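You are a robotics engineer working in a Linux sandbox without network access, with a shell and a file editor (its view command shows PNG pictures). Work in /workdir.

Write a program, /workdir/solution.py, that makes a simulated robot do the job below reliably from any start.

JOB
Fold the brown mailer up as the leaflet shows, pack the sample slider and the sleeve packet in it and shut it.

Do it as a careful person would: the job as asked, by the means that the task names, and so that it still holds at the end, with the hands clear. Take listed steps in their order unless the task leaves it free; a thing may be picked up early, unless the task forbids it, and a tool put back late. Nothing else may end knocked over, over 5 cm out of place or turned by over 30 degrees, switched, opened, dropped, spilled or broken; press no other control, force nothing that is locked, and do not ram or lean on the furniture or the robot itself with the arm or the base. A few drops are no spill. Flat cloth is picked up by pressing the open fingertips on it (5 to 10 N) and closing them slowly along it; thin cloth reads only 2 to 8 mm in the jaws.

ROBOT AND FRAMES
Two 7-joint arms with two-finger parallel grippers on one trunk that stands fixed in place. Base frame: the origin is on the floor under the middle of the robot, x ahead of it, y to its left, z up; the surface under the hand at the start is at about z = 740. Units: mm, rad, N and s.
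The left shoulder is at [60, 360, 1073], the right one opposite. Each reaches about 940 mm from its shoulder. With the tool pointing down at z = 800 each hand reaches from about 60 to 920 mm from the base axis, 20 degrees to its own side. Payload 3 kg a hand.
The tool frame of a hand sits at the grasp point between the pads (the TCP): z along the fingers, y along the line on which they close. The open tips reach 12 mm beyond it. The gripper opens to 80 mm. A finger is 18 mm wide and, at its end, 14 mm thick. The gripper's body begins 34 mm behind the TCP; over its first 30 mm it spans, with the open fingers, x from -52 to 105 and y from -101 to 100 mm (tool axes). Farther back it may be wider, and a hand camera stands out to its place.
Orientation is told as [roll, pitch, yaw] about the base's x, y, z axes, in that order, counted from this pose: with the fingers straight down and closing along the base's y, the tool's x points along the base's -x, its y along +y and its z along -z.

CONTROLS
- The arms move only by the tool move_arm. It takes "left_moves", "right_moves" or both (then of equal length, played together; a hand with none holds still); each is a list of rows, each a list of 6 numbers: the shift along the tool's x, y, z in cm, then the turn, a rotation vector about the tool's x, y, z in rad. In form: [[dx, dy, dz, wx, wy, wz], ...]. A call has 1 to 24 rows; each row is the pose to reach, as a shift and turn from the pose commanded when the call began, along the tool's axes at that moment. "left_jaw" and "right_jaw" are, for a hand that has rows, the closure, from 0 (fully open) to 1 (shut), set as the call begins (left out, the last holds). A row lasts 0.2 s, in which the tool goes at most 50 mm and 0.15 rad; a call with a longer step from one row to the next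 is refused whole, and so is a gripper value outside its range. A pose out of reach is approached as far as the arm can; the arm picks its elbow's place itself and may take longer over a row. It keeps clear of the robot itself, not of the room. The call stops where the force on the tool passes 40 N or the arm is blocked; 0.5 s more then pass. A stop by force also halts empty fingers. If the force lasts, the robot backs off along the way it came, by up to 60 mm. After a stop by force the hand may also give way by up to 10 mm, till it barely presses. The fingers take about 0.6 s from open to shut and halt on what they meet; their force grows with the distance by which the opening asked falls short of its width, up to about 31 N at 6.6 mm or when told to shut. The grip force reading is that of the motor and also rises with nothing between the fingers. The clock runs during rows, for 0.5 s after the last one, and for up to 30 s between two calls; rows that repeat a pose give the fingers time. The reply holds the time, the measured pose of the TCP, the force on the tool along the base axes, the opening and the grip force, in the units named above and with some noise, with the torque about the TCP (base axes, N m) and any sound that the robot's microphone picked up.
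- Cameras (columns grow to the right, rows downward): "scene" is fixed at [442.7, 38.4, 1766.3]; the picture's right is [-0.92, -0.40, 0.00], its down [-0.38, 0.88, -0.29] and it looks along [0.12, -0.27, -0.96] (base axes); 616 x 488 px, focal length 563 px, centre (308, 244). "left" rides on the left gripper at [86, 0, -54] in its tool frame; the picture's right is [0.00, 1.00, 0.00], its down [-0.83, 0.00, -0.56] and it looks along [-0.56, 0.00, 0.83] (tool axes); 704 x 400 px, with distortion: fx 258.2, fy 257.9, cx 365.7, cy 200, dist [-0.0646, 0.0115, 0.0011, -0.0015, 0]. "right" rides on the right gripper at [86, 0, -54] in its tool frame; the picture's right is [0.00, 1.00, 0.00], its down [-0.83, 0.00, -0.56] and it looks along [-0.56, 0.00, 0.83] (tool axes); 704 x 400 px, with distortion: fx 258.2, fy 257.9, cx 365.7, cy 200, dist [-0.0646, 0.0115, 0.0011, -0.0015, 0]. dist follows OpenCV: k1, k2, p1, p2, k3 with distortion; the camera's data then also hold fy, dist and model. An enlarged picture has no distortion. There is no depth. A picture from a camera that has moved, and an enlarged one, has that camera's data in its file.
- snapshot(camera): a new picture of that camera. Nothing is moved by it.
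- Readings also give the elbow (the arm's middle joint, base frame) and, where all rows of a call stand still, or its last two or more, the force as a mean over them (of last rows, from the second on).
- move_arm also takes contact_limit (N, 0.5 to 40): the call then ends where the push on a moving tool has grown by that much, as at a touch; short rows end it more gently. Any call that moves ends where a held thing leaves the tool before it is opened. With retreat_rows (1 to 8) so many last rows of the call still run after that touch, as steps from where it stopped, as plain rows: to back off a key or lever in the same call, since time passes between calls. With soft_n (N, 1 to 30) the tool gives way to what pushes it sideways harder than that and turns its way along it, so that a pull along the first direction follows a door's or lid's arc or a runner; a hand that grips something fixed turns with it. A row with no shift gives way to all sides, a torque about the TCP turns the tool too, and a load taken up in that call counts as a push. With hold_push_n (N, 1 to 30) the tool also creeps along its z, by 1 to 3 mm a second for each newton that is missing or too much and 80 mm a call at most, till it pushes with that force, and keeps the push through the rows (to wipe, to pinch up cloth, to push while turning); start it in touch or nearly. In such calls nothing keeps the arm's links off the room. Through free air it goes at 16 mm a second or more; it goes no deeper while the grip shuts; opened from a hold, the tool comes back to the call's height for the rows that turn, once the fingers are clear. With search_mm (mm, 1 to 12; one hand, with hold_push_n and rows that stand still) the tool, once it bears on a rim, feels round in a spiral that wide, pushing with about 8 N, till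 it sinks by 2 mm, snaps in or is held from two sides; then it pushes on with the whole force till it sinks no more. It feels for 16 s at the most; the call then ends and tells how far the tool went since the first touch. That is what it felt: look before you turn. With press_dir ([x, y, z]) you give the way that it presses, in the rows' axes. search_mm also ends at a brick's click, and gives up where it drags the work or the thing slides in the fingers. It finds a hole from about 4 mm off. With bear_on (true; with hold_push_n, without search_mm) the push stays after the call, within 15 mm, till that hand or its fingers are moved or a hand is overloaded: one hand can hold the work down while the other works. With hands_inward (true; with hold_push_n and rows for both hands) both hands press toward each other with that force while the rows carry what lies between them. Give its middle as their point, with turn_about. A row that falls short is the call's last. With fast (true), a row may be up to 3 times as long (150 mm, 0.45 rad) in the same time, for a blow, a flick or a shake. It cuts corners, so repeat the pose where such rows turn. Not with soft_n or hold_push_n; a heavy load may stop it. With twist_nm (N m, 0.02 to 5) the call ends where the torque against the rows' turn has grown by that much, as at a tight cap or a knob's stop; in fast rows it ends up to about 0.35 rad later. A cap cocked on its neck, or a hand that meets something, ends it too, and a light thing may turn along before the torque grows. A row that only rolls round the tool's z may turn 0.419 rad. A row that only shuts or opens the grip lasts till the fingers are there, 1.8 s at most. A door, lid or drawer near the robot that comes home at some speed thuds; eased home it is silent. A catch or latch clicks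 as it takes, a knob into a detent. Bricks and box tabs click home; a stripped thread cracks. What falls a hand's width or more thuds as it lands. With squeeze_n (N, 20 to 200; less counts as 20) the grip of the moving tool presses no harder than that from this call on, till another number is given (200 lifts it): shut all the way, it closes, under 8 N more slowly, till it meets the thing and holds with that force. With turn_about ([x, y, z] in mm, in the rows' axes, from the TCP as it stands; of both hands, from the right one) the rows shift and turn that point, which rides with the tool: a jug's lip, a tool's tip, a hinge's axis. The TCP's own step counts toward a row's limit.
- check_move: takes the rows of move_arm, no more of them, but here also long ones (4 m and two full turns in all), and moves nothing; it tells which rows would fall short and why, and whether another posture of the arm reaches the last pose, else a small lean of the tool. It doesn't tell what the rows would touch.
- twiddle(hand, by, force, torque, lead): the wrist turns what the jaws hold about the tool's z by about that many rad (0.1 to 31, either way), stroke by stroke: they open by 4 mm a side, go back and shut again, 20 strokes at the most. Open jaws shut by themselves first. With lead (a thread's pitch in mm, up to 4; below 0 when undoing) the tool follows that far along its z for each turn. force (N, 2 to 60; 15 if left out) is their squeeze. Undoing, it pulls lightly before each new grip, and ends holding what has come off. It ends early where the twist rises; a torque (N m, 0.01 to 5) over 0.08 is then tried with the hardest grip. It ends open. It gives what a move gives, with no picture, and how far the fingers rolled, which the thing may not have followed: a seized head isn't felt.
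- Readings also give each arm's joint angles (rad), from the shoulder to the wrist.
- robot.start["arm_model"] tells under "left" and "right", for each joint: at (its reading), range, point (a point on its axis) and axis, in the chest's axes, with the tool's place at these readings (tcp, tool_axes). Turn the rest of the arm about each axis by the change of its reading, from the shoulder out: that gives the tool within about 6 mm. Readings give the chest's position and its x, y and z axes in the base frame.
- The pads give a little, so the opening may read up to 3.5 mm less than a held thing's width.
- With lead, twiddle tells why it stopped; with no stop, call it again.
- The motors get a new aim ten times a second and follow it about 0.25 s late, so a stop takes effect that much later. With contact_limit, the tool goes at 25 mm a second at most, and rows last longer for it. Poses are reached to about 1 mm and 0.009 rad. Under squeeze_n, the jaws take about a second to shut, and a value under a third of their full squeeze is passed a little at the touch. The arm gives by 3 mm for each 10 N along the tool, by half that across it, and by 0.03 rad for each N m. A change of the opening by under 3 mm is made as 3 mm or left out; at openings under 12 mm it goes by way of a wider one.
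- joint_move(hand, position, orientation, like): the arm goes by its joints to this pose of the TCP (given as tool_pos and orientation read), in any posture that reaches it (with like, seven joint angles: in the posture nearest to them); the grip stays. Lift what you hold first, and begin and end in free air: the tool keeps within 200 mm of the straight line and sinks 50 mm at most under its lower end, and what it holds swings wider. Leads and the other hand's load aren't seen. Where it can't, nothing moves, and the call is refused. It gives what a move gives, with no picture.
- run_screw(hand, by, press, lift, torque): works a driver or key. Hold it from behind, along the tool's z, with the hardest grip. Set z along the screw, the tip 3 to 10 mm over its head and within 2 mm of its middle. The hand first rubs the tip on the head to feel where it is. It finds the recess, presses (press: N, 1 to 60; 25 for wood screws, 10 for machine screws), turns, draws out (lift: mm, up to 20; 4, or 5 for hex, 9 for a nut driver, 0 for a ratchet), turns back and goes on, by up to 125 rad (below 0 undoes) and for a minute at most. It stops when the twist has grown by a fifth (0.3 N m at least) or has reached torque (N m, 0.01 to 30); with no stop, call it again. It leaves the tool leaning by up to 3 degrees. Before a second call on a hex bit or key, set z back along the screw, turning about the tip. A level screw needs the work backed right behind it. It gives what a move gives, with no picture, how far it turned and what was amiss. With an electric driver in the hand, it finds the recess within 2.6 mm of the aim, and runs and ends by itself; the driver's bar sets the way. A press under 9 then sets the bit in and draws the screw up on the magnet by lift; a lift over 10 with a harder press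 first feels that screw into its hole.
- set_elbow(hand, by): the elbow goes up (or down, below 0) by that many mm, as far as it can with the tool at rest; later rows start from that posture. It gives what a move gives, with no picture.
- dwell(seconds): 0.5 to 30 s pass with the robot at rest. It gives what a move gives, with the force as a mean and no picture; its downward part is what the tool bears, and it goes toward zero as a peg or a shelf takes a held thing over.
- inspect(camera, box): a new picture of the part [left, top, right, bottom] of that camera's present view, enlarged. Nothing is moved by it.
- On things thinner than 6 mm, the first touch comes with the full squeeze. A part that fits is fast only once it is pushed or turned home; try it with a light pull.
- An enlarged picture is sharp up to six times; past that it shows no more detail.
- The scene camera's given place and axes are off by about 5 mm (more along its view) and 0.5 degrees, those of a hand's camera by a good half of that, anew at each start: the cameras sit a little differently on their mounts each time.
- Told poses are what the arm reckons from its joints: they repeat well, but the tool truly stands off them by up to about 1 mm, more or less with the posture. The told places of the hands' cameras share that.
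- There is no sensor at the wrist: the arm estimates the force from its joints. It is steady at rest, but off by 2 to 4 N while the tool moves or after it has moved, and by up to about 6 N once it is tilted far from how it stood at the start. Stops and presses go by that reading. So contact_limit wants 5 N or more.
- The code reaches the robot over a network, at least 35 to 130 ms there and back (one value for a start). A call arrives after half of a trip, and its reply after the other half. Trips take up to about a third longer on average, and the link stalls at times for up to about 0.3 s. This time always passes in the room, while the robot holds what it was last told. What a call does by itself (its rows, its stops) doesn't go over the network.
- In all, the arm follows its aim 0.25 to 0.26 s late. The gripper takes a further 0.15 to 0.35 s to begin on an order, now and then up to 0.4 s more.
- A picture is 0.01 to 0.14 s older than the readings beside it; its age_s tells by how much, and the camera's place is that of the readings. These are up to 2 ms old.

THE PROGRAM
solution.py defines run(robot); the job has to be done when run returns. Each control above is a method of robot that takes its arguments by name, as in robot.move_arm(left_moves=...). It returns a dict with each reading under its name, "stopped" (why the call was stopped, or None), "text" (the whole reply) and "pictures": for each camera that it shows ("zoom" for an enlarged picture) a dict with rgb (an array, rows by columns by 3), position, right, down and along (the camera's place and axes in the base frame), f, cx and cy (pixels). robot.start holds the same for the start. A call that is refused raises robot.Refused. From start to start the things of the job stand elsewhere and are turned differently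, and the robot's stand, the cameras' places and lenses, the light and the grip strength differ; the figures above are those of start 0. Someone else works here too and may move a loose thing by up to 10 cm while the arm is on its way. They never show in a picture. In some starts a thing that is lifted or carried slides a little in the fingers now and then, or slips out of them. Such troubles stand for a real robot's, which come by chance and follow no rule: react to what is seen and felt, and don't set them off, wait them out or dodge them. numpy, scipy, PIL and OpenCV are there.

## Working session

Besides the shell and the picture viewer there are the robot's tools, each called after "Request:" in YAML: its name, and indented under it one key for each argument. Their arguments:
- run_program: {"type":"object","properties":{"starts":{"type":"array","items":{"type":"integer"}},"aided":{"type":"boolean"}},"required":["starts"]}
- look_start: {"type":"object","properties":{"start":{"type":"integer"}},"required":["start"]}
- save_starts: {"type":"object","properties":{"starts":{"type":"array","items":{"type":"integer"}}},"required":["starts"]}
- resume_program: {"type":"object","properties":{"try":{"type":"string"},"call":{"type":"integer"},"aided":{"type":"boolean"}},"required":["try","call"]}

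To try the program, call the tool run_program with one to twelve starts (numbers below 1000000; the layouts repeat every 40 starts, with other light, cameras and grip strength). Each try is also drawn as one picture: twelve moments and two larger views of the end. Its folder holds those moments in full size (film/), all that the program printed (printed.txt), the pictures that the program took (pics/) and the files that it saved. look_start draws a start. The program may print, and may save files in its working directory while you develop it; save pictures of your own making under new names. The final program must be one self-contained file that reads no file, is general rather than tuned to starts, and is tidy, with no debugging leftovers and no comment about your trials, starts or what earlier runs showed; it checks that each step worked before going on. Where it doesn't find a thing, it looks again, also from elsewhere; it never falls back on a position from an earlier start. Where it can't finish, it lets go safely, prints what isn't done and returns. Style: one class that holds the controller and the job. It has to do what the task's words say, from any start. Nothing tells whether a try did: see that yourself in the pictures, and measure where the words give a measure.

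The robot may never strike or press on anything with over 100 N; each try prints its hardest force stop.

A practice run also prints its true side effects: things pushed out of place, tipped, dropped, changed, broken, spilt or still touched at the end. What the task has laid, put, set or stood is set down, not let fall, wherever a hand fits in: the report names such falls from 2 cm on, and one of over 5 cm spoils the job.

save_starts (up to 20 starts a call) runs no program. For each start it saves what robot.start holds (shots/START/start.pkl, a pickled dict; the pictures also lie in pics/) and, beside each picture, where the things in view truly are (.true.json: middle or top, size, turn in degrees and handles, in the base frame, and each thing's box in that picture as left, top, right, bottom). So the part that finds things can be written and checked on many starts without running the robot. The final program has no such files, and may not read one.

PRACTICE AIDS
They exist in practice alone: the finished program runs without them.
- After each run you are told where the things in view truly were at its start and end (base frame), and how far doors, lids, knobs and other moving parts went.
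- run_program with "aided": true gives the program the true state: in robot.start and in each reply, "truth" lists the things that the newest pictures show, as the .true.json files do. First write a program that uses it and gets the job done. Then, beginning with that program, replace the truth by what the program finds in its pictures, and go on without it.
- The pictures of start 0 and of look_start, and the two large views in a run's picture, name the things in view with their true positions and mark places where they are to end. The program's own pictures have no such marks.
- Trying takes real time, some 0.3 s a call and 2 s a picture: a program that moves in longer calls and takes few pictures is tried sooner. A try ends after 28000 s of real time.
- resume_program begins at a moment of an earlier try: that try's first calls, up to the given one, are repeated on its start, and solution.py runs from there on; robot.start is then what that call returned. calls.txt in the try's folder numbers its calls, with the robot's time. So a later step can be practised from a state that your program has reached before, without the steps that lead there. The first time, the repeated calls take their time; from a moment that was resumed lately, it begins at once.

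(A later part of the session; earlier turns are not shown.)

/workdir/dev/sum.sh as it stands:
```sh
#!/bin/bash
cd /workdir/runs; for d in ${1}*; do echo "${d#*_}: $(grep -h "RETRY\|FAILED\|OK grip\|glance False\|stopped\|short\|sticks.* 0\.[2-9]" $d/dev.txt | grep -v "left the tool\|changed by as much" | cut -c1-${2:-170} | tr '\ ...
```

Request:
run_program:
  starts: [35,17,26,14,37,34,23,31,12,8]
  aided: true

```text
start 35: the program ran to its end; ended at 879 s after 480 calls; force stops 1, the hardest at 40 N; side effects: none; picture: runs/076_start35/film.png
truly, at the start (base frame, mm): brown mailer middle [487.0, -76.0, 741.0], turned -109.0 degrees; sample slider middle [660.0, 336.0, 749.0], turned 87.0 degrees; brown mailer inside top [491.0, -78.0, 743.0], turned -109.0 degrees; sleeve packet middle [604.0, -437.0, 749.0], turned 118.0 degrees; brown mailer left inner wall middle [550.0, 108.0, 741.0], turned to 0.0 degrees (shut 90.0, open 0.0); brown mailer left wall top middle [539.0, 75.0, 741.0], turned to 0.0 degrees (shut 90.0, open 0.0); brown mailer left outer wall middle [527.0, 42.0, 741.0], turned to -0.0 degrees (shut 90.0, open 0.0); brown mailer left back ear middle [603.0, 4.0, 741.0], turned to 0.0 degrees (shut 90.0, open 0.0); brown mailer left front ear middle [444.0, 59.0, 741.0], turned to -0.0 degrees (shut 90.0, open 0.0); brown mailer right back ear middle [530.0, -211.0, 741.0], turned to 0.0 degrees (shut 90.0, open 0.0); brown mailer right wall top middle [436.0, -228.0, 741.0], turned to 0.0 degrees (shut 90.0, open 0.0); brown mailer right outer wall middle [447.0, -195.0, 741.0], turned to -0.0 degrees (shut 90.0, open 0.0); brown mailer left lid wing middle [682.0, -31.0, 741.0], turned to 0.0 degrees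 (shut 90.0, open 0.0); brown mailer right lid wing middle [614.0, -230.0, 741.0], turned to 0.0 degrees (shut 90.0, open 0.0); brown mailer right inner wall middle [425.0, -260.0, 741.0], turned to 0.0 degrees (shut 90.0, open 0.0); brown mailer back wall middle [568.0, -104.0, 741.0], turned to -0.0 degrees (shut 90.0, open 0.0)
truly, at the end (base frame, mm): brown mailer right wall top middle [401.0, 4.0, 805.0], turned to 88.2 degrees (shut 90.0, open 0.0); brown mailer lid middle [491.0, 3.0, 803.0], turned to 90.5 degrees (shut 90.0, open 0.0); brown mailer tuck flap middle [492.0, 55.0, 774.0], turned to 89.1 degrees (shut 90.0, open 0.0); brown mailer front wall middle [492.0, 58.0, 773.0], turned to 89.6 degrees (shut 90.0, open 0.0); brown mailer back wall middle [491.0, -50.0, 773.0], turned to 90.8 degrees (shut 90.0, open 0.0); brown mailer right lid wing middle [410.0, 3.0, 780.0], turned to 90.5 degrees (shut 90.0, open 0.0); brown mailer right outer wall middle [398.0, 4.0, 773.0], turned to 89.6 degrees (shut 90.0, open 0.0); brown mailer left wall top middle [582.0, 3.0, 805.0], turned to 89.3 degrees (shut 90.0, open 0.0); brown mailer left inner wall middle [578.0, 3.0, 774.0], turned to 90.1 degrees (shut 90.0, open 0.0); brown mailer left outer wall middle [585.0, 2.0, 773.0], turned to 89.6 degrees (shut 90.0, open 0.0)
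truly, parts that move: brown mailer left inner wall turns from 90 (shut) to 0 (open) degrees: 0 at the start, -0.2 to 106.8 on the way, 90.1 at the end; brown mailer left wall top turns from 90 (shut) to 0 (open) degrees: 0 at the start, -0.2 to 99.4 on the way, 89.3 at the end; brown mailer left outer wall turns from 90 (shut) to 0 (open) degrees: -0 at the start, -0.9 to 90.4 on the way, 89.6 at the end; brown mailer left back ear turns from 90 (shut) to 0 (open) degrees: 0 at the start, -0.2 to 160 on the way, 89.5 at the end; brown mailer left front ear turns from 90 (shut) to 0 (open) degrees: -0 at the start, -0 to 156.4 on the way, 89.5 at the end; brown mailer right back ear turns from 90 (shut) to 0 (open) degrees: 0 at the start, -0.3 to 158.7 on the way, 89.5 at the end; brown mailer right wall top turns from 90 (shut) to 0 (open) degrees: 0 at the start, 0 to 90.3 on the way, 88.2 at the end; brown mailer right outer wall turns from 90 (shut) to 0 (open) degrees: -0 at the start, -2.5 to 90.4 on the way, 89.6 at the end
Trying again: stopped in row 1 (right hand): the force on the tool passed its limit at 40 N (the readings are from after the stop); the commanded pose is now the measured one.
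Trying again: the slider slipped out of the fingers.
Trying again: the packet slipped out of the fingers.
OK

start 17: the program ran to its end; ended at 791 s after 406 calls; force stops 0; side effects: none; picture: runs/076_start17/film.png
truly, at the start (base frame, mm): brown mailer middle [541.0, 48.0, 741.0], turned -121.0 degrees; sample slider middle [752.0, 159.0, 749.0], turned 124.0 degrees; brown mailer inside top [544.0, 46.0, 743.0], turned -121.0 degrees; sleeve packet middle [688.0, -312.0, 749.0], turned 154.0 degrees; brown mailer left front ear middle [527.0, 189.0, 741.0], turned to -0.0 degrees (shut 90.0, open 0.0); brown mailer left outer wall middle [605.0, 156.0, 741.0], turned to -0.0 degrees (shut 90.0, open 0.0); brown mailer left wall top middle [623.0, 186.0, 741.0], turned to 0.0 degrees (shut 90.0, open 0.0); brown mailer front wall middle [467.0, 92.0, 741.0], turned to 0.0 degrees (shut 90.0, open 0.0); brown mailer right lid wing middle [632.0, -129.0, 741.0], turned to 0.0 degrees (shut 90.0, open 0.0); brown mailer left inner wall middle [640.0, 215.0, 741.0], turned to 0.0 degrees (shut 90.0, open 0.0); brown mailer right back ear middle [555.0, -92.0, 741.0], turned to 0.0 degrees (shut 90.0, open 0.0); brown mailer left back ear middle [671.0, 103.0, 741.0], turned to 0.0 degrees (shut 90.0, open 0.0); brown mailer right wall top middle [459.0, -89.0, 741.0], turned to 0.0 degrees (shut 90.0, open 0.0); brown mailer right inner wall middle [441.0, -118.0, 741.0], turned to 0.0 degrees (shut 90.0, open 0.0); brown mailer right outer wall middle [477.0, -59.0, 741.0], turned to -0.0 degrees (shut 90.0, open 0.0); brown mailer lid middle [686.0, -38.0, 741.0], turned to -0.0 degrees (shut 90.0, open 0.0)
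truly, at the end (base frame, mm): brown mailer right wall top middle [399.0, 3.0, 805.0], turned to 87.1 degrees (shut 90.0, open 0.0); brown mailer lid middle [490.0, 4.0, 803.0], turned to 91.0 degrees (shut 90.0, open 0.0); brown mailer front wall middle [489.0, 58.0, 773.0], turned to 89.4 degrees (shut 90.0, open 0.0); brown mailer tuck flap middle [489.0, 55.0, 773.0], turned to 88.6 degrees (shut 90.0, open 0.0); brown mailer back wall middle [490.0, -49.0, 773.0], turned to 91.0 degrees (shut 90.0, open 0.0); brown mailer right lid wing middle [408.0, 2.0, 779.0], turned to 90.0 degrees (shut 90.0, open 0.0); brown mailer right outer wall middle [396.0, 3.0, 773.0], turned to 89.6 degrees (shut 90.0, open 0.0); brown mailer left wall top middle [580.0, 5.0, 805.0], turned to 89.3 degrees (shut 90.0, open 0.0); brown mailer left inner wall middle [576.0, 5.0, 774.0], turned to 90.0 degrees (shut 90.0, open 0.0); brown mailer left outer wall middle [583.0, 5.0, 773.0], turned to 89.6 degrees (shut 90.0, open 0.0)
truly, parts that move: brown mailer left front ear turns from 90 (shut) to 0 (open) degrees: -0 at the start, -0.9 to 159.9 on the way, 89.5 at the end; brown mailer left outer wall turns from 90 (shut) to 0 (open) degrees: -0 at the start, -0 to 90.4 on the way, 89.6 at the end; brown mailer left wall top turns from 90 (shut) to 0 (open) degrees: 0 at the start, 0 to 99.2 on the way, 89.3 at the end; brown mailer front wall turns from 90 (shut) to 0 (open) degrees: 0 at the start, -4.6 to 97.3 on the way, 89.4 at the end; brown mailer right lid wing turns from 90 (shut) to 0 (open) degrees: 0 at the start, -1.3 to 158 on the way, 90 at the end; brown mailer left inner wall turns from 90 (shut) to 0 (open) degrees: 0 at the start, 0 to 108.2 on the way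, 90 at the end; brown mailer right back ear turns from 90 (shut) to 0 (open) degrees: 0 at the start, -0.4 to 159.9 on the way, 89.5 at the end; brown mailer left back ear turns from 90 (shut) to 0 (open) degrees: 0 at the start, 0 to 158.9 on the way, 89.5 at the end
OK

start 26: the program ran to its end; ended at 818 s after 409 calls; force stops 0; side effects: none; picture: runs/076_start26/film.png
truly, at the start (base frame, mm): brown mailer middle [494.0, -28.0, 741.0], turned -77.0 degrees; sample slider middle [571.0, 285.0, 749.0], turned 44.0 degrees; brown mailer inside top [498.0, -27.0, 743.0], turned -77.0 degrees; sleeve packet middle [681.0, -280.0, 749.0], turned 118.0 degrees; brown mailer right inner wall middle [538.0, -217.0, 741.0], turned to 0.0 degrees (shut 90.0, open 0.0); brown mailer right wall top middle [530.0, -183.0, 741.0], turned to 0.0 degrees (shut 90.0, open 0.0); brown mailer right outer wall middle [522.0, -149.0, 741.0], turned to -0.0 degrees (shut 90.0, open 0.0); brown mailer right back ear middle [601.0, -120.0, 741.0], turned to 0.0 degrees (shut 90.0, open 0.0); brown mailer left inner wall middle [450.0, 161.0, 741.0], turned to 0.0 degrees (shut 90.0, open 0.0); brown mailer left wall top middle [458.0, 128.0, 741.0], turned to 0.0 degrees (shut 90.0, open 0.0); brown mailer right lid wing middle [683.0, -92.0, 741.0], turned to 0.0 degrees (shut 90.0, open 0.0); brown mailer right front ear middle [438.0, -158.0, 741.0], turned to -0.0 degrees (shut 90.0, open 0.0); brown mailer left back ear middle [550.0, 102.0, 741.0], turned to 0.0 degrees (shut 90.0, open 0.0); brown mailer left outer wall middle [466.0, 94.0, 741.0], turned to -0.0 degrees (shut 90.0, open 0.0); brown mailer left lid wing middle [635.0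, 113.0, 741.0], turned to 0.0 degrees (shut 90.0, open 0.0); brown mailer back wall middle [577.0, -8.0, 741.0], turned to -0.0 degrees (shut 90.0, open 0.0)
truly, at the end (base frame, mm): brown mailer right wall top middle [401.0, 4.0, 805.0], turned to 89.2 degrees (shut 90.0, open 0.0); brown mailer lid middle [491.0, 3.0, 803.0], turned to 91.0 degrees (shut 90.0, open 0.0); brown mailer front wall middle [491.0, 58.0, 773.0], turned to 89.4 degrees (shut 90.0, open 0.0); brown mailer tuck flap middle [491.0, 55.0, 773.0], turned to 88.6 degrees (shut 90.0, open 0.0); brown mailer back wall middle [491.0, -50.0, 773.0], turned to 90.9 degrees (shut 90.0, open 0.0); brown mailer right lid wing middle [409.0, 3.0, 780.0], turned to 90.8 degrees (shut 90.0, open 0.0); brown mailer right outer wall middle [397.0, 4.0, 773.0], turned to 89.6 degrees (shut 90.0, open 0.0); brown mailer left wall top middle [581.0, 3.0, 805.0], turned to 88.4 degrees (shut 90.0, open 0.0); brown mailer left inner wall middle [577.0, 3.0, 774.0], turned to 90.9 degrees (shut 90.0, open 0.0); brown mailer left outer wall middle [584.0, 3.0, 773.0], turned to 89.6 degrees (shut 90.0, open 0.0)
truly, parts that move: brown mailer right inner wall turns from 90 (shut) to 0 (open) degrees: 0 at the start, 0 to 108.6 on the way, 90.2 at the end; brown mailer right wall top turns from 90 (shut) to 0 (open) degrees: 0 at the start, 0 to 98.7 on the way, 89.2 at the end; brown mailer right outer wall turns from 90 (shut) to 0 (open) degrees: -0 at the start, -2.6 to 90.3 on the way, 89.6 at the end; brown mailer right back ear turns from 90 (shut) to 0 (open) degrees: 0 at the start, -0.5 to 161.7 on the way, 89.5 at the end; brown mailer left inner wall turns from 90 (shut) to 0 (open) degrees: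 0 at the start, 0 to 106.6 on the way, 90.9 at the end; brown mailer left wall top turns from 90 (shut) to 0 (open) degrees: 0 at the start, 0 to 99.1 on the way, 88.4 at the end; brown mailer right lid wing turns from 90 (shut) to 0 (open) degrees: 0 at the start, -1.3 to 158.7 on the way, 90.8 at the end; brown mailer right front ear turns from 90 (shut) to 0 (open) degrees: -0 at the start, -0 to 154 on the way, 89.5 at the end
OK

start 14: the program ran to its end; ended at 828 s after 436 calls; force stops 0; side effects: none; picture: runs/076_start14/film.png
truly, at the start (base frame, mm): brown mailer middle [481.0, -49.0, 741.0], turned -125.0 degrees; sample slider middle [452.0, 288.0, 749.0], turned 88.0 degrees; brown mailer inside top [484.0, -51.0, 743.0], turned -125.0 degrees; sleeve packet middle [609.0, -337.0, 749.0], turned -100.0 degrees; brown mailer right back ear middle [485.0, -191.0, 741.0], turned to 0.0 degrees (shut 90.0, open 0.0); brown mailer right lid wing middle [560.0, -233.0, 741.0], turned to 0.0 degrees (shut 90.0, open 0.0); brown mailer left inner wall middle [592.0, 110.0, 741.0], turned to 0.0 degrees (shut 90.0, open 0.0); brown mailer right wall top middle [389.0, -180.0, 741.0], turned to 0.0 degrees (shut 90.0, open 0.0); brown mailer right inner wall middle [370.0, -208.0, 741.0], turned to 0.0 degrees (shut 90.0, open 0.0); brown mailer left front ear middle [477.0, 92.0, 741.0], turned to -0.0 degrees (shut 90.0, open 0.0); brown mailer right outer wall middle [409.0, -152.0, 741.0], turned to -0.0 degrees (shut 90.0, open 0.0); brown mailer left wall top middle [572.0, 82.0, 741.0], turned to 0.0 degrees (shut 90.0, open 0.0); brown mailer left outer wall middle [552.0, 53.0, 741.0], turned to -0.0 degrees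 (shut 90.0, open 0.0); brown mailer back wall middle [551.0, -98.0, 741.0], turned to -0.0 degrees (shut 90.0, open 0.0); brown mailer lid middle [620.0, -146.0, 741.0], turned to -0.0 degrees (shut 90.0, open 0.0); brown mailer right front ear middle [347.0, -94.0, 741.0], turned to -0.0 degrees (shut 90.0, open 0.0)
truly, at the end (base frame, mm): brown mailer middle [492.0, 3.0, 741.0], turned 180.0 degrees; brown mailer right wall top middle [402.0, 4.0, 805.0], turned to 87.5 degrees (shut 90.0, open 0.0); brown mailer lid middle [492.0, 3.0, 802.0], turned to 91.5 degrees (shut 90.0, open 0.0); brown mailer front wall middle [492.0, 58.0, 773.0], turned to 89.5 degrees (shut 90.0, open 0.0); brown mailer tuck flap middle [492.0, 55.0, 772.0], turned to 88.1 degrees (shut 90.0, open 0.0); brown mailer back wall middle [492.0, -50.0, 773.0], turned to 90.8 degrees (shut 90.0, open 0.0); brown mailer right lid wing middle [410.0, 2.0, 779.0], turned to 90.7 degrees (shut 90.0, open 0.0); brown mailer right inner wall middle [406.0, 4.0, 774.0], turned to 91.8 degrees (shut 90.0, open 0.0); brown mailer right outer wall middle [399.0, 4.0, 773.0], turned to 89.6 degrees (shut 90.0, open 0.0); brown mailer left wall top middle [582.0, 3.0, 805.0], turned to 88.7 degrees (shut 90.0, open 0.0); brown mailer left inner wall middle [579.0, 3.0, 774.0], turned to 90.6 degrees (shut 90.0, open 0.0); brown mailer left outer wall middle [586.0, 3.0, 773.0], turned to 89.6 degrees (shut 90.0, open 0.0)
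truly, parts that move: brown mailer right back ear turns from 90 (shut) to 0 (open) degrees: 0 at the start, -0.3 to 160.7 on the way, 89.5 at the end; brown mailer right lid wing turns from 90 (shut) to 0 (open) degrees: 0 at the start, -1.3 to 158.5 on the way, 90.7 at the end; brown mailer left inner wall turns from 90 (shut) to 0 (open) degrees: 0 at the start, 0 to 109.9 on the way, 90.6 at the end; brown mailer right wall top turns from 90 (shut) to 0 (open) degrees: 0 at the start, 0 to 89.5 on the way, 87.5 at the end; brown mailer right inner wall turns from 90 (shut) to 0 (open) degrees: 0 at the start, 0 to 111.3 on the way, 91.8 at the end; brown mailer left front ear turns from 90 (shut) to 0 (open) degrees: -0 at the start, -0 to 158.3 on the way, 89.5 at the end; brown mailer right outer wall turns from 90 (shut) to 0 (open) degrees: -0 at the start, -2.4 to 90.3 on the way, 89.6 at the end; brown mailer left wall top turns from 90 (shut) to 0 (open) degrees: 0 at the start, 0 to 99.1 on the way, 88.7 at the end
OK

start 37: the program ran to its end; ended at 802 s after 412 calls; force stops 0; side effects: none; picture: runs/076_start37/film.png
truly, at the start (base frame, mm): brown mailer middle [578.0, 25.0, 741.0], turned -78.0 degrees; sample slider middle [745.0, 424.0, 749.0], turned -116.0 degrees; brown mailer inside top [582.0, 26.0, 743.0], turned -78.0 degrees; sleeve packet middle [687.0, -331.0, 749.0], turned -147.0 degrees; brown mailer left inner wall middle [539.0, 216.0, 741.0], turned to 0.0 degrees (shut 90.0, open 0.0); brown mailer right inner wall middle [617.0, -165.0, 741.0], turned to 0.0 degrees (shut 90.0, open 0.0); brown mailer right wall top middle [610.0, -131.0, 741.0], turned to 0.0 degrees (shut 90.0, open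 0.0); brown mailer left wall top middle [546.0, 182.0, 741.0], turned to 0.0 degrees (shut 90.0, open 0.0); brown mailer right outer wall middle [603.0, -97.0, 741.0], turned to -0.0 degrees (shut 90.0, open 0.0); brown mailer right back ear middle [683.0, -69.0, 741.0], turned to 0.0 degrees (shut 90.0, open 0.0); brown mailer left outer wall middle [553.0, 148.0, 741.0], turned to -0.0 degrees (shut 90.0, open 0.0); brown mailer right front ear middle [518.0, -103.0, 741.0], turned to -0.0 degrees (shut 90.0, open 0.0); brown mailer left back ear middle [638.0, 154.0, 741.0], turned to 0.0 degrees (shut 90.0, open 0.0); brown mailer left front ear middle [473.0, 120.0, 741.0], turned to -0.0 degrees (shut 90.0, open 0.0); brown mailer right lid wing middle [765.0, -44.0, 741.0], turned to 0.0 degrees (shut 90.0, open 0.0); brown mailer left lid wing middle [723.0, 162.0, 741.0], turned to 0.0 degrees (shut 90.0, open 0.0)
truly, at the end (base frame, mm): brown mailer right wall top middle [439.0, 2.0, 805.0], turned to 88.0 degrees (shut 90.0, open 0.0); brown mailer lid middle [529.0, 1.0, 802.0], turned to 91.4 degrees (shut 90.0, open 0.0); brown mailer front wall middle [529.0, 56.0, 773.0], turned to 89.5 degrees (shut 90.0, open 0.0); brown mailer tuck flap middle [529.0, 53.0, 772.0], turned to 88.2 degrees (shut 90.0, open 0.0); brown mailer back wall middle [529.0, -52.0, 773.0], turned to 90.9 degrees (shut 90.0, open 0.0); brown mailer right lid wing middle [447.0, 0.0, 779.0], turned to 90.4 degrees (shut 90.0, open 0.0); brown mailer right outer wall middle [435.0, 2.0, 773.0], turned to 89.6 degrees (shut 90.0, open 0.0); brown mailer left wall top middle [619.0, 2.0, 805.0], turned to 88.6 degrees (shut 90.0, open 0.0); brown mailer left inner wall middle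 [615.0, 2.0, 774.0], turned to 90.7 degrees (shut 90.0, open 0.0); brown mailer left outer wall middle [622.0, 2.0, 773.0], turned to 89.6 degrees (shut 90.0, open 0.0)
truly, parts that move: brown mailer left inner wall turns from 90 (shut) to 0 (open) degrees: 0 at the start, 0 to 110.4 on the way, 90.7 at the end; brown mailer right inner wall turns from 90 (shut) to 0 (open) degrees: 0 at the start, 0 to 110.1 on the way, 91.3 at the end; brown mailer right wall top turns from 90 (shut) to 0 (open) degrees: 0 at the start, 0 to 98.4 on the way, 88 at the end; brown mailer left wall top turns from 90 (shut) to 0 (open) degrees: 0 at the start, 0 to 99.4 on the way, 88.6 at the end; brown mailer right outer wall turns from 90 (shut) to 0 (open) degrees: -0 at the start, -2.5 to 90.4 on the way, 89.6 at the end; brown mailer right back ear turns from 90 (shut) to 0 (open) degrees: 0 at the start, -0.3 to 159.6 on the way, 89.5 at the end; brown mailer left outer wall turns from 90 (shut) to 0 (open) degrees: -0 at the start, -0 to 90.4 on the way, 89.6 at the end; brown mailer right front ear turns from 90 (shut) to 0 (open) degrees: -0 at the start, -0 to 156.2 on the way, 89.5 at the end
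OK

start 34: the program ran to its end; ended at 856 s after 435 calls; force stops 0; side effects: none; picture: runs/076_start34/film.png
truly, at the start (base frame, mm): brown mailer middle [567.0, -36.0, 741.0], turned -87.0 degrees; sample slider middle [520.0, 292.0, 749.0], turned -168.0 degrees; brown mailer inside top [571.0, -36.0, 743.0], turned -87.0 degrees; sleeve packet middle [500.0, -381.0, 749.0], turned 179.0 degrees; brown mailer left inner wall middle [556.0, 158.0, 741.0], turned to 0.0 degrees (shut 90.0, open 0.0); brown mailer left wall top middle [558.0, 124.0, 741.0], turned to 0.0 degrees (shut 90.0, open 0.0); brown mailer left back ear middle [644.0, 82.0, 741.0], turned to 0.0 degrees (shut 90.0, open 0.0); brown mailer left outer wall middle [560.0, 89.0, 741.0], turned to -0.0 degrees (shut 90.0, open 0.0); brown mailer left lid wing middle [730.0, 79.0, 741.0], turned to 0.0 degrees (shut 90.0, open 0.0); brown mailer left front ear middle [476.0, 73.0, 741.0], turned to -0.0 degrees (shut 90.0, open 0.0); brown mailer right inner wall middle [578.0, -230.0, 741.0], turned to 0.0 degrees (shut 90.0, open 0.0); brown mailer right front ear middle [489.0, -154.0, 741.0], turned to -0.0 degrees (shut 90.0, open 0.0); brown mailer right wall top middle [576.0, -196.0, 741.0], turned to 0.0 degrees (shut 90.0, open 0.0); brown mailer right outer wall middle [574.0, -161.0, 741.0], turned to -0.0 degrees (shut 90.0, open 0.0); brown mailer back wall middle [652.0, -31.0, 741.0], turned to -0.0 degrees (shut 90.0, open 0.0); leaflet middle [936.0, 92.0, 873.0], turned -79.0 degrees
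truly, at the end (base frame, mm): brown mailer right wall top middle [400.0, 4.0, 805.0], turned to 87.7 degrees (shut 90.0, open 0.0); brown mailer lid middle [490.0, 3.0, 803.0], turned to 91.0 degrees (shut 90.0, open 0.0); brown mailer front wall middle [490.0, 57.0, 773.0], turned to 89.4 degrees (shut 90.0, open 0.0); brown mailer tuck flap middle [490.0, 54.0, 773.0], turned to 88.6 degrees (shut 90.0, open 0.0); brown mailer back wall middle [490.0, -50.0, 773.0], turned to 90.9 degrees (shut 90.0, open 0.0); brown mailer right lid wing middle [408.0, 2.0, 780.0], turned to 91.0 degrees (shut 90.0, open 0.0); brown mailer right outer wall middle [396.0, 4.0, 773.0], turned to 89.6 degrees (shut 90.0, open 0.0); brown mailer left wall top middle [580.0, 3.0, 805.0], turned to 88.5 degrees (shut 90.0, open 0.0); brown mailer left inner wall middle [576.0, 3.0, 774.0], turned to 90.9 degrees (shut 90.0, open 0.0); brown mailer left outer wall middle [583.0, 3.0, 773.0], turned to 89.6 degrees (shut 90.0, open 0.0)
truly, parts that move: brown mailer left inner wall turns from 90 (shut) to 0 (open) degrees: 0 at the start, 0 to 109.1 on the way, 90.9 at the end; brown mailer left wall top turns from 90 (shut) to 0 (open) degrees: 0 at the start, 0 to 99 on the way, 88.5 at the end; brown mailer left back ear turns from 90 (shut) to 0 (open) degrees: 0 at the start, 0 to 160.3 on the way, 89.5 at the end; brown mailer left outer wall turns from 90 (shut) to 0 (open) degrees: -0 at the start, -0 to 90.4 on the way, 89.6 at the end; brown mailer left lid wing turns from 90 (shut) to 0 (open) degrees: 0 at the start, 0 to 159.1 on the way, 91.7 at the end; brown mailer left front ear turns from 90 (shut) to 0 (open) degrees: -0 at the start, -0 to 157 on the way, 89.5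 at the end; brown mailer right inner wall turns from 90 (shut) to 0 (open) degrees: 0 at the start, 0 to 110.3 on the way, 91.6 at the end; brown mailer right front ear turns from 90 (shut) to 0 (open) degrees: -0 at the start, -0 to 155.4 on the way, 89.5 at the end
OK

start 23: the program ran to its end; ended at 867 s after 448 calls; force stops 1, the hardest at 40 N; side effects: none; picture: runs/076_start23/film.png
truly, at the start (base frame, mm): brown mailer middle [472.0, 43.0, 741.0], turned -62.0 degrees; sample slider middle [603.0, 332.0, 749.0], turned -159.0 degrees; brown mailer inside top [475.0, 45.0, 743.0], turned -62.0 degrees; sleeve packet middle [409.0, -205.0, 749.0], turned -125.0 degrees; brown mailer left back ear middle [493.0, 183.0, 741.0], turned to 0.0 degrees (shut 90.0, open 0.0); brown mailer left lid wing middle [573.0, 215.0, 741.0], turned to 0.0 degrees (shut 90.0, open 0.0); brown mailer left wall top middle [397.0, 184.0, 741.0], turned to 0.0 degrees (shut 90.0, open 0.0); brown mailer left inner wall middle [381.0, 215.0, 741.0], turned to 0.0 degrees (shut 90.0, open 0.0); brown mailer left outer wall middle [414.0, 154.0, 741.0], turned to -0.0 degrees (shut 90.0, open 0.0); brown mailer back wall middle [548.0, 83.0, 741.0], turned to -0.0 degrees (shut 90.0, open 0.0); brown mailer lid middle [622.0, 122.0, 741.0], turned to -0.0 degrees (shut 90.0, open 0.0); brown mailer left front ear middle [344.0, 104.0, 741.0], turned to -0.0 degrees (shut 90.0, open 0.0); brown mailer right inner wall middle [562.0, -129.0, 741.0], turned to 0.0 degrees (shut 90.0, open 0.0); brown mailer right wall top middle [546.0, -98.0, 741.0], turned to 0.0 degrees (shut 90.0, open 0.0); brown mailer tuck flap middle [693.0, 159.0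, 741.0], turned to -0.0 degrees (shut 90.0, open 0.0); brown mailer right outer wall middle [530.0, -68.0, 741.0], turned to -0.0 degrees (shut 90.0, open 0.0)
truly, at the end (base frame, mm): brown mailer right wall top middle [399.0, 4.0, 805.0], turned to 87.1 degrees (shut 90.0, open 0.0); brown mailer lid middle [490.0, 2.0, 802.0], turned to 91.5 degrees (shut 90.0, open 0.0); brown mailer front wall middle [490.0, 57.0, 773.0], turned to 89.6 degrees (shut 90.0, open 0.0); brown mailer tuck flap middle [490.0, 54.0, 772.0], turned to 88.1 degrees (shut 90.0, open 0.0); brown mailer back wall middle [489.0, -50.0, 773.0], turned to 90.8 degrees (shut 90.0, open 0.0); brown mailer right lid wing middle [408.0, 2.0, 779.0], turned to 91.1 degrees (shut 90.0, open 0.0); brown mailer right outer wall middle [396.0, 4.0, 773.0], turned to 89.6 degrees (shut 90.0, open 0.0); brown mailer left wall top middle [580.0, 3.0, 805.0], turned to 89.2 degrees (shut 90.0, open 0.0); brown mailer left inner wall middle [576.0, 3.0, 774.0], turned to 90.1 degrees (shut 90.0, open 0.0); brown mailer left outer wall middle [583.0, 3.0, 773.0], turned to 89.6 degrees (shut 90.0, open 0.0)
truly, parts that move: brown mailer left back ear turns from 90 (shut) to 0 (open) degrees: 0 at the start, 0 to 160.3 on the way, 89.5 at the end; brown mailer left lid wing turns from 90 (shut) to 0 (open) degrees: 0 at the start, 0 to 161.5 on the way, 91.7 at the end; brown mailer left wall top turns from 90 (shut) to 0 (open) degrees: 0 at the start, 0 to 99.1 on the way, 89.2 at the end; brown mailer left inner wall turns from 90 (shut) to 0 (open) degrees: 0 at the start, 0 to 106.1 on the way, 90.1 at the end; brown mailer left outer wall turns from 90 (shut) to 0 (open) degrees: -0 at the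 start, -0 to 90.4 on the way, 89.6 at the end; brown mailer back wall turns from 90 (shut) to 0 (open) degrees: -0 at the start, -0 to 137.5 on the way, 90.8 at the end; brown mailer lid turns from 90 (shut) to 0 (open) degrees: -0 at the start, -5.1 to 91.5 on the way, 91.5 at the end; brown mailer left front ear turns from 90 (shut) to 0 (open) degrees: -0 at the start, -0 to 159 on the way, 89.5 at the end
Trying again: the slider slipped out of the fingers.
OK

start 31: the program ran to its end; ended at 823 s after 442 calls; force stops 1, the hardest at 40 N; side effects: none; picture: runs/076_start31/film.png
truly, at the start (base frame, mm): brown mailer middle [534.0, -55.0, 741.0], turned 52.0 degrees; sample slider middle [502.0, 412.0, 749.0], turned -6.0 degrees; brown mailer inside top [531.0, -52.0, 743.0], turned 52.0 degrees; sleeve packet middle [712.0, -256.0, 749.0], turned -139.0 degrees; brown mailer right inner wall middle [654.0, 97.0, 741.0], turned to 0.0 degrees (shut 90.0, open 0.0); brown mailer left front ear middle [529.0, -196.0, 741.0], turned to -0.0 degrees (shut 90.0, open 0.0); brown mailer right lid wing middle [466.0, 133.0, 741.0], turned to 0.0 degrees (shut 90.0, open 0.0); brown mailer right back ear middle [539.0, 87.0, 741.0], turned to 0.0 degrees (shut 90.0, open 0.0); brown mailer right wall top middle [633.0, 71.0, 741.0], turned to 0.0 degrees (shut 90.0, open 0.0); brown mailer left wall top middle [434.0, -180.0, 741.0], turned to 0.0 degrees (shut 90.0, open 0.0); brown mailer left inner wall middle [413.0, -207.0, 741.0], turned to 0.0 degrees (shut 90.0, open 0.0); brown mailer left outer wall middle [456.0, -152.0, 741.0], turned to -0.0 degrees (shut 90.0, open 0.0); brown mailer front wall middle [600.0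, -108.0, 741.0], turned to 0.0 degrees (shut 90.0, open 0.0); brown mailer right outer wall middle [611.0, 43.0, 741.0], turned to -0.0 degrees (shut 90.0, open 0.0); brown mailer left back ear middle [397.0, -91.0, 741.0], turned to 0.0 degrees (shut 90.0, open 0.0); notebook middle [920.0, 480.0, 746.0], turned -82.0 degrees
truly, at the end (base frame, mm): brown mailer middle [490.0, 4.0, 741.0], turned -180.0 degrees; brown mailer right wall top middle [400.0, 4.0, 805.0], turned to 88.7 degrees (shut 90.0, open 0.0); brown mailer lid middle [490.0, 3.0, 803.0], turned to 91.0 degrees (shut 90.0, open 0.0); brown mailer front wall middle [490.0, 58.0, 773.0], turned to 89.4 degrees (shut 90.0, open 0.0); brown mailer tuck flap middle [490.0, 55.0, 773.0], turned to 88.6 degrees (shut 90.0, open 0.0); brown mailer back wall middle [490.0, -50.0, 773.0], turned to 90.9 degrees (shut 90.0, open 0.0); brown mailer right lid wing middle [408.0, 2.0, 780.0], turned to 90.9 degrees (shut 90.0, open 0.0); brown mailer right outer wall middle [397.0, 4.0, 773.0], turned to 89.6 degrees (shut 90.0, open 0.0); brown mailer left wall top middle [580.0, 4.0, 805.0], turned to 89.0 degrees (shut 90.0, open 0.0); brown mailer left inner wall middle [576.0, 4.0, 774.0], turned to 90.4 degrees (shut 90.0, open 0.0); brown mailer left outer wall middle [584.0, 4.0, 773.0], turned to 89.6 degrees (shut 90.0, open 0.0)
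truly, parts that move: brown mailer right inner wall turns from 90 (shut) to 0 (open) degrees: 0 at the start, 0 to 108.9 on the way, 90.7 at the end; brown mailer left front ear turns from 90 (shut) to 0 (open) degrees: -0 at the start, -0 to 159.9 on the way, 89.5 at the end; brown mailer right lid wing turns from 90 (shut) to 0 (open) degrees: 0 at the start, -1.3 to 158.9 on the way, 90.9 at the end; brown mailer right back ear turns from 90 (shut) to 0 (open) degrees: 0 at the start, -0.2 to 159.9 on the way, 89.5 at the end; brown mailer right wall top turns from 90 (shut) to 0 (open) degrees: 0 at the start, 0 to 98.4 on the way, 88.7 at the end; brown mailer left wall top turns from 90 (shut) to 0 (open) degrees: 0 at the start, 0 to 98.9 on the way, 89 at the end; brown mailer left inner wall turns from 90 (shut) to 0 (open) degrees: 0 at the start, 0 to 106.1 on the way, 90.4 at the end; brown mailer left outer wall turns from 90 (shut) to 0 (open) degrees: -0 at the start, -0.1 to 90.4 on the way, 89.6 at the end
OK

start 12: the program ran to its end; ended at 899 s after 467 calls; force stops 0; side effects: none; picture: runs/076_start12/film.png
truly, at the start (base frame, mm): brown mailer middle [583.0, 60.0, 741.0], turned 70.0 degrees; sample slider middle [728.0, 445.0, 749.0], turned 144.0 degrees; brown mailer inside top [579.0, 61.0, 743.0], turned 70.0 degrees; sleeve packet middle [585.0, -235.0, 749.0], turned -30.0 degrees; brown mailer right inner wall middle [648.0, 243.0, 741.0], turned to 0.0 degrees (shut 90.0, open 0.0); brown mailer right wall top middle [637.0, 211.0, 741.0], turned to 0.0 degrees (shut 90.0, open 0.0); brown mailer right outer wall middle [625.0, 178.0, 741.0], turned to -0.0 degrees (shut 90.0, open 0.0); brown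 mailer right back ear middle [542.0, 195.0, 741.0], turned to 0.0 degrees (shut 90.0, open 0.0); brown mailer right front ear middle [700.0, 139.0, 741.0], turned to -0.0 degrees (shut 90.0, open 0.0); brown mailer left wall top middle [530.0, -91.0, 741.0], turned to 0.0 degrees (shut 90.0, open 0.0); brown mailer left inner wall middle [518.0, -123.0, 741.0], turned to 0.0 degrees (shut 90.0, open 0.0); brown mailer left outer wall middle [541.0, -58.0, 741.0], turned to -0.0 degrees (shut 90.0, open 0.0); brown mailer right lid wing middle [458.0, 216.0, 741.0], turned to 0.0 degrees (shut 90.0, open 0.0); brown mailer left front ear middle [624.0, -75.0, 741.0], turned to -0.0 degrees (shut 90.0, open 0.0); brown mailer left back ear middle [466.0, -19.0, 741.0], turned to 0.0 degrees (shut 90.0, open 0.0); brown mailer back wall middle [502.0, 88.0, 741.0], turned to -0.0 degrees (shut 90.0, open 0.0)
truly, at the end (base frame, mm): brown mailer right wall top middle [400.0, 3.0, 805.0], turned to 87.1 degrees (shut 90.0, open 0.0); brown mailer lid middle [490.0, 3.0, 803.0], turned to 91.1 degrees (shut 90.0, open 0.0); brown mailer front wall middle [490.0, 58.0, 773.0], turned to 89.6 degrees (shut 90.0, open 0.0); brown mailer tuck flap middle [490.0, 55.0, 773.0], turned to 88.5 degrees (shut 90.0, open 0.0); brown mailer back wall middle [490.0, -50.0, 773.0], turned to 90.8 degrees (shut 90.0, open 0.0); brown mailer right lid wing middle [408.0, 2.0, 780.0], turned to 90.7 degrees (shut 90.0, open 0.0); brown mailer right outer wall middle [396.0, 3.0, 773.0], turned to 89.6 degrees (shut 90.0, open 0.0); brown mailer left wall top middle [580.0, 4.0, 805.0], turned to 88.5 degrees (shut 90.0, open 0.0); brown mailer left inner wall middle [576.0, 4.0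, 774.0], turned to 90.9 degrees (shut 90.0, open 0.0); brown mailer left outer wall middle [583.0, 4.0, 773.0], turned to 89.6 degrees (shut 90.0, open 0.0)
truly, parts that move: brown mailer right inner wall turns from 90 (shut) to 0 (open) degrees: 0 at the start, 0 to 110.9 on the way, 92.1 at the end; brown mailer right wall top turns from 90 (shut) to 0 (open) degrees: 0 at the start, 0 to 89.1 on the way, 87.1 at the end; brown mailer right outer wall turns from 90 (shut) to 0 (open) degrees: -0 at the start, -2.7 to 90.3 on the way, 89.6 at the end; brown mailer right back ear turns from 90 (shut) to 0 (open) degrees: 0 at the start, -0.5 to 159.2 on the way, 89.5 at the end; brown mailer right front ear turns from 90 (shut) to 0 (open) degrees: -0 at the start, -0 to 156 on the way, 89.5 at the end; brown mailer left wall top turns from 90 (shut) to 0 (open) degrees: 0 at the start, 0 to 98.3 on the way, 88.5 at the end; brown mailer left inner wall turns from 90 (shut) to 0 (open) degrees: 0 at the start, 0 to 107.5 on the way, 90.9 at the end; brown mailer left outer wall turns from 90 (shut) to 0 (open) degrees: -0 at the start, -0.1 to 90.4 on the way, 89.6 at the end
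OK

start 8: the program ran to its end; ended at 873 s after 429 calls; force stops 0; side effects: none; picture: runs/076_start8/film.png
truly, at the start (base frame, mm): brown mailer middle [580.0, 9.0, 741.0], turned -116.0 degrees; sample slider middle [577.0, 348.0, 749.0], turned 35.0 degrees; brown mailer inside top [584.0, 8.0, 743.0], turned -116.0 degrees; sleeve packet middle [644.0, -448.0, 749.0], turned -115.0 degrees; brown mailer left front ear middle [555.0, 149.0, 741.0], turned to -0.0 degrees (shut 90.0, open 0.0); brown mailer left wall top middle [651.0, 153.0, 741.0], turned to 0.0 degrees (shut 90.0, open 0.0); brown mailer left inner wall middle [666.0, 183.0, 741.0], turned to 0.0 degrees (shut 90.0, open 0.0); brown mailer left outer wall middle [635.0, 121.0, 741.0], turned to -0.0 degrees (shut 90.0, open 0.0); brown mailer front wall middle [504.0, 47.0, 741.0], turned to 0.0 degrees (shut 90.0, open 0.0); brown mailer left back ear middle [706.0, 74.0, 741.0], turned to 0.0 degrees (shut 90.0, open 0.0); brown mailer right inner wall middle [495.0, -165.0, 741.0], turned to 0.0 degrees (shut 90.0, open 0.0); brown mailer right wall top middle [510.0, -134.0, 741.0], turned to 0.0 degrees (shut 90.0, open 0.0); brown mailer back wall middle [657.0, -29.0, 741.0], turned to -0.0 degrees (shut 90.0, open 0.0); brown mailer right outer wall middle [525.0, -103.0, 741.0], turned to -0.0 degrees (shut 90.0, open 0.0); brown mailer left lid wing middle [779.0, 29.0, 741.0], turned to 0.0 degrees (shut 90.0, open 0.0); brown mailer right back ear middle [606.0, -130.0, 741.0], turned to 0.0 degrees (shut 90.0, open 0.0)
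truly, at the end (base frame, mm): brown mailer right wall top middle [435.0, 4.0, 805.0], turned to 88.5 degrees (shut 90.0, open 0.0); brown mailer lid middle [525.0, 3.0, 803.0], turned to 91.0 degrees (shut 90.0, open 0.0); brown mailer front wall middle [525.0, 58.0, 773.0], turned to 89.4 degrees (shut 90.0, open 0.0); brown mailer tuck flap middle [525.0, 55.0, 773.0], turned to 88.6 degrees (shut 90.0, open 0.0); brown mailer back wall middle [525.0, -50.0, 773.0], turned to 91.0 degrees (shut 90.0, open 0.0); brown mailer right lid wing middle [443.0, 3.0, 780.0], turned to 90.9 degrees (shut 90.0, open 0.0); brown mailer right outer wall middle [431.0, 4.0, 773.0], turned to 89.6 degrees (shut 90.0, open 0.0); brown mailer left wall top middle [615.0, 4.0, 805.0], turned to 88.3 degrees (shut 90.0, open 0.0); brown mailer left inner wall middle [611.0, 4.0, 774.0], turned to 91.0 degrees (shut 90.0, open 0.0); brown mailer left outer wall middle [618.0, 4.0, 773.0], turned to 89.6 degrees (shut 90.0, open 0.0)
truly, parts that move: brown mailer left front ear turns from 90 (shut) to 0 (open) degrees: -0 at the start, -0 to 158.8 on the way, 89.5 at the end; brown mailer left wall top turns from 90 (shut) to 0 (open) degrees: 0 at the start, 0 to 98.9 on the way, 88.3 at the end; brown mailer left inner wall turns from 90 (shut) to 0 (open) degrees: 0 at the start, 0 to 108.8 on the way, 91 at the end; brown mailer left outer wall turns from 90 (shut) to 0 (open) degrees: -0 at the start, -0 to 90.4 on the way, 89.6 at the end; brown mailer front wall turns from 90 (shut) to 0 (open) degrees: 0 at the start, -3.6 to 97.1 on the way, 89.4 at the end; brown mailer left back ear turns from 90 (shut) to 0 (open) degrees: 0 at the start, 0 to 159.1 on the way, 89.5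 at the end; brown mailer right inner wall turns from 90 (shut) to 0 (open) degrees: 0 at the start, 0 to 109.7 on the way, 90.9 at the end; brown mailer right wall top turns from 90 (shut) to 0 (open) degrees: 0 at the start, 0 to 98.8 on the way, 88.5 at the end
OK
```

```bash
cd /workdir && dev/sum.sh 076 220; grep -h closer runs/076*/dev.txt | cut -c1-80 | head -50; cat dev/harness.py
```

```text
start12: #467 t899 OK grip 34.9 edge 390.0| clicks@#235 #288  back=91 lid=91 tuck=88 S[-36, 1, 11, -89] P[34, 2, 11, -89]
start14: #435 t828 OK grip 33.9 edge 336.0| clicks@#194 #248  lid=92 tuck=88 S[-35, 1, 11, -90] P[35, 3, 11, -90]
start17: #406 t791 OK grip 25.6 edge 390.0| clicks@#179 #233  lid=91 back=91 tuck=89 S[-34, 2, 11, -90] P[35, 2, 11, -89]
start23: #249 t490   ! stopped in row 2 (right hand): the force on the tool passed its limit at 40 N (the readings are from after the stop); the commanded pose is now the measured one|#284 t546 RETRY Setback('the slider slipped out of the fingers') at pack:733 > carry:724 true-est(-0.2 -1.2 z1 0.0) |#448 t867 OK grip 23.9 edge 294.0| clicks@#195 #249  lid=92 tuck=88 S[-33, 1, 11, 89] P[35, 1, 11, 89]
start26: #409 t818 OK grip 41.8 edge 342.0| clicks@#181 #236  back=91 lid=91 tuck=89 S[-35, 2, 11, -90] P[34, 2, 11, 89]
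start31: #205 t394   ! stopped in row 2 (left hand): the force on the tool passed its limit at 40 N (the readings are from after the stop); the commanded pose is now the measured one|#442 t823 OK grip 25.7 edge 341.0| clicks@#209 #264  lid=91 tuck=89 back=91 S[-35, 2, 11, -90] P[33, 1, 11, -89]
start34: #435 t856 OK grip 42.8 edge 393.0| clicks@#204 #258  lid=91 tuck=89 S[-35, 1, 11, -90] P[35, 0, 11, -90]
start35: #259 t483   ! stopped in row 1 (right hand): the force on the tool passed its limit at 40 N (the readings are from after the stop); the commanded pose is now the measured one|#259 t483 RETRY Setback('stopped in row 1 (right hand): the force on the tool passed its limit at 40 N (the readings are from after the stop); the commanded pose is now the measured one') at roll_side:1023 > tilt_front:9|#291 t528 RETRY Setback('the slider slipped out of the fingers') at pack:733 > carry:724 true-est(-1.8 -1.3 z1 -0.1) |#338 t603 RETRY Setback('the packet slipped out of the fingers') at pack:733 > carry:724 true-est(-1.6 -1.2 z1 -0.2) |#480 t879 OK grip 37.8 edge 338.0| clicks@#194 #250  back=91 lid=90 tuck=89 S[-36, 1, 11, -89] P[34, 1, 11, -89]
start37: #411 t802 OK grip 33.8 edge 442.0| clicks@#181 #239  lid=91 tuck=88 S[-34, 3, 11, -89] P[35, 2, 11, -90]
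start8: #429 t872 OK grip 27.8 edge 441.0| clicks@#203 #257  back=91 lid=91 tuck=89 S[-34, 2, 11, -90] P[33, 1, 11, -90]
#27 t52     closer 0.84 0.2
#64 t108     closer 0.84 0.5
#316 t598     closer 0.00 0.0
#322 t604     closer 0.84 1.5
#344 t645     closer 0.81 0.6
#27 t50     closer 0.84 0.2
#280 t527     closer 0.84 0.7
#302 t564     closer 0.04 1.9
#311 t575     closer 0.78 0.7
#261 t498     closer 0.84 0.7
#283 t539     closer 0.77 1.3
#27 t51     closer 0.78 0.9
#279 t537     closer 0.84 0.5
#303 t573     closer 0.84 0.6
#325 t610     closer 0.77 0.9
#264 t524     closer 0.84 0.5
#286 t563     closer 0.80 0.2
#291 t530     closer 0.84 0.6
#313 t566     closer 0.00 0.0
#319 t573     closer 0.80 0.3
#27 t53     closer 0.84 0.4
#40 t76     closer 0.51 0.6
#286 t555     closer 0.84 0.7
#308 t592     closer 0.49 0.8
#312 t596     closer 0.59 0.6
#286 t520     closer 0.84 0.8
#311 t557     closer 0.84 0.1
#333 t595     closer 0.77 0.5
#357 t630     closer 0.69 0.4
#266 t514     closer 0.84 0.2
#288 t551     closer 0.68 0.8
#27 t52     closer 0.84 0.1
#284 t569     closer 0.84 0.2
#306 t607     closer 0.88 0.9


# ---- development harness
import pickle, traceback, base64, zlib
SHORT=lambda k:k.replace('brown mailer ','').replace('wall top','top').replace(' wall','').replace(' flap','').replace('lid wing','wing').replace('brown ','').replace('sample ','').replace('sleeve ','')
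ABBR=lambda k:k.replace('right ','R').replace('left ','L').replace('front ear','fe').replace('back ear','be')
class Counting:
    def __init__(s,r,n): s.r=r;s.n=n;s.start=r.start;s.Refused=r.Refused
    def __getattr__(s,k):
        def f(**a):
            out=getattr(s.r,k)(**a);s.n+=1;return out
        return f
class Dev(Packer):
    def __init__(s,robot,n=0):
        s.T={};s.grip=0;s.seen={};s.saved=[];super().__init__(Counting(robot,n));s.keep(dict(robot.start,text=''))
    def log(s,*a): open('dev.txt','a').write('#%d t%.0f '%(s.robot.n,s.readings['time'])+' '.join(map(str,a))+'\n')
    def keep(s,r):
        super().keep(r)
        for t in r.get('truth') or []: s.T[SHORT(t['name'])]=dict(t,at=s.readings['time'])
        s.grip=max(s.grip,r.get('right_gripper_force',0))
        if 'left_elbow' in r: open('log.txt','a').write(json.dumps(dict({k:r[k] for k in r if k.startswith(('left_','right_','time'))},n=s.robot.n,truth={SHORT(t['name']):t.get('now',t.get('centre',[])+[t.get('yaw')]) for t in r.get('truth') or []}))+'\n')
        for l in r['text'].split('\n'):
            if l.startswith(('stopped','heard')) or 'short by' in l: s.log('  !',l[:170])
        return r
    def true(s,tag):
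        A={k:v['now'] for k,v in s.T.items() if 'now' in v and abs(v['now']-s.seen.get(k,0))>1.5};s.seen.update(A)
        e=''
        if 'mailer' in s.T and 'mailer' in s.things:
            t=s.T['mailer'];d=s.frame()[1].T@(vec(*t['centre'])-s.frame()[0]);e='true-est(%.1f %.1f z%.0f %.1f)'%(*d,wrap(t['yaw']-s.box['yaw']))
        s.log(tag,e,' '.join('%s=%.0f'%(ABBR(k),v) for k,v in A.items()),*['%s%s'%(k[0].upper(),np.round(np.r_[s.frame()[1].T@(vec(*s.T[k]['centre'])-vec(*s.T['mailer']['centre'])),wrap(s.T[k]['yaw']-s.T['mailer']['yaw'],180)]).astype(int).tolist()) for k in ITEMS if k in s.T and tag.startswith(('pack','clear','shut'))])
    def view(s,h):
        v=super().view(h);s.saved.append(dict(view={k:x for k,x in v.items() if k!='rgb'},n=s.robot.n,truth=dict(s.T),state=dict(s.things.get('mailer',{})),mount=dict(s.mount),balance=dict(s.balance),edge=s.edge,holder=s.holder));pickle.dump(s.saved,open('views.pkl','wb'));return v
    def fit(s,*a,**k):
        r=super().fit(*a,**k);s.share=r[1]
        if sys._getframe(1).f_code.co_name=='pick_up': s.log('    closer %.2f %.1f'%(r[1],distance(r[0],a[2])))
        return r
    def sticks_out(s,*a):
        r=super().sticks_out(*a)
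        if r>0.15 or 'front ear' in a[2]: s.log('    sticks',a[2],'%.2f'%r)
        return r
    def inspect(s,*a,**k):
        r=super().inspect(*a,**k)
        s.note=' '.join('%s~%.0f(%s)'%(ABBR(n),v,'%.0f'%s.T[n]['now'] if n in s.T else '?') for n,v in s.box.items() if n not in LOOSE and (n.replace(' ','_') in k or (n in s.T and abs(v-s.T[n]['now'])>4)))+' sh%.2f'%s.share;return r
    def glance(s,h):
        r=super().glance(h);s.true('    glance %s %.2f'%(r,s.share));return r
    def attempt(s,step,*a):
        def g(*a):
            try: return step(*a)
            except Exception as e: s.true('RETRY %r at %s'%(e,TB(e)));raise
        return super().attempt(g,*a)
    def dump(s,name):
        open('state_%s_%d.txt'%(name,s.robot.n),'w').write(base64.b64encode(zlib.compress(pickle.dumps({k:v for k,v in vars(s).items() if k not in('robot','readings','saved','T')}))).decode())
import json,sys
TB=lambda e:' > '.join('%s:%d'%(t.name,t.lineno) for t in traceback.extract_tb(e.__traceback__) if t.name not in('g','run','f','attempt'))
def _wrap(name):
    f=getattr(Dev,name)
    def g(s,*a,**k):
        r=f(s,*a,**k);s.true(name+' '+' '.join(str(x) for x in a if isinstance(x,(int,str))));return r
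    g.__name__=name;setattr(Dev,name,g)
for _n in 'herd pick_up'.split(): _wrap(_n)
NAME=lambda st:st[1].__name__+({1:'R',-1:'L'}.get(st[2],st[2]) if len(st)>2 else '')
def run(robot):
    c=Dev(robot,RESUME[1] if RESUME else 0);steps=c.steps();c.note=''
    if RESUME:
        vars(c).update(pickle.loads(zlib.decompress(base64.b64decode(RESUME[2]))));steps=steps[[NAME(f) for f in steps].index(RESUME[0]):]
    try:
        for f in steps:
            c.dump(NAME(f));c.attempt(*f[1:]);c.true(NAME(f)+' '+c.note);c.note=''
            if NAME(f)==UNTIL: break
        print('OK');c.log('OK grip',c.grip,'edge',c.edge)
    except Exception as e:
        m='FAILED %r at %s'%(e,TB(e));c.true(m+' grip %.0f'%c.grip);print(m[:200])
```

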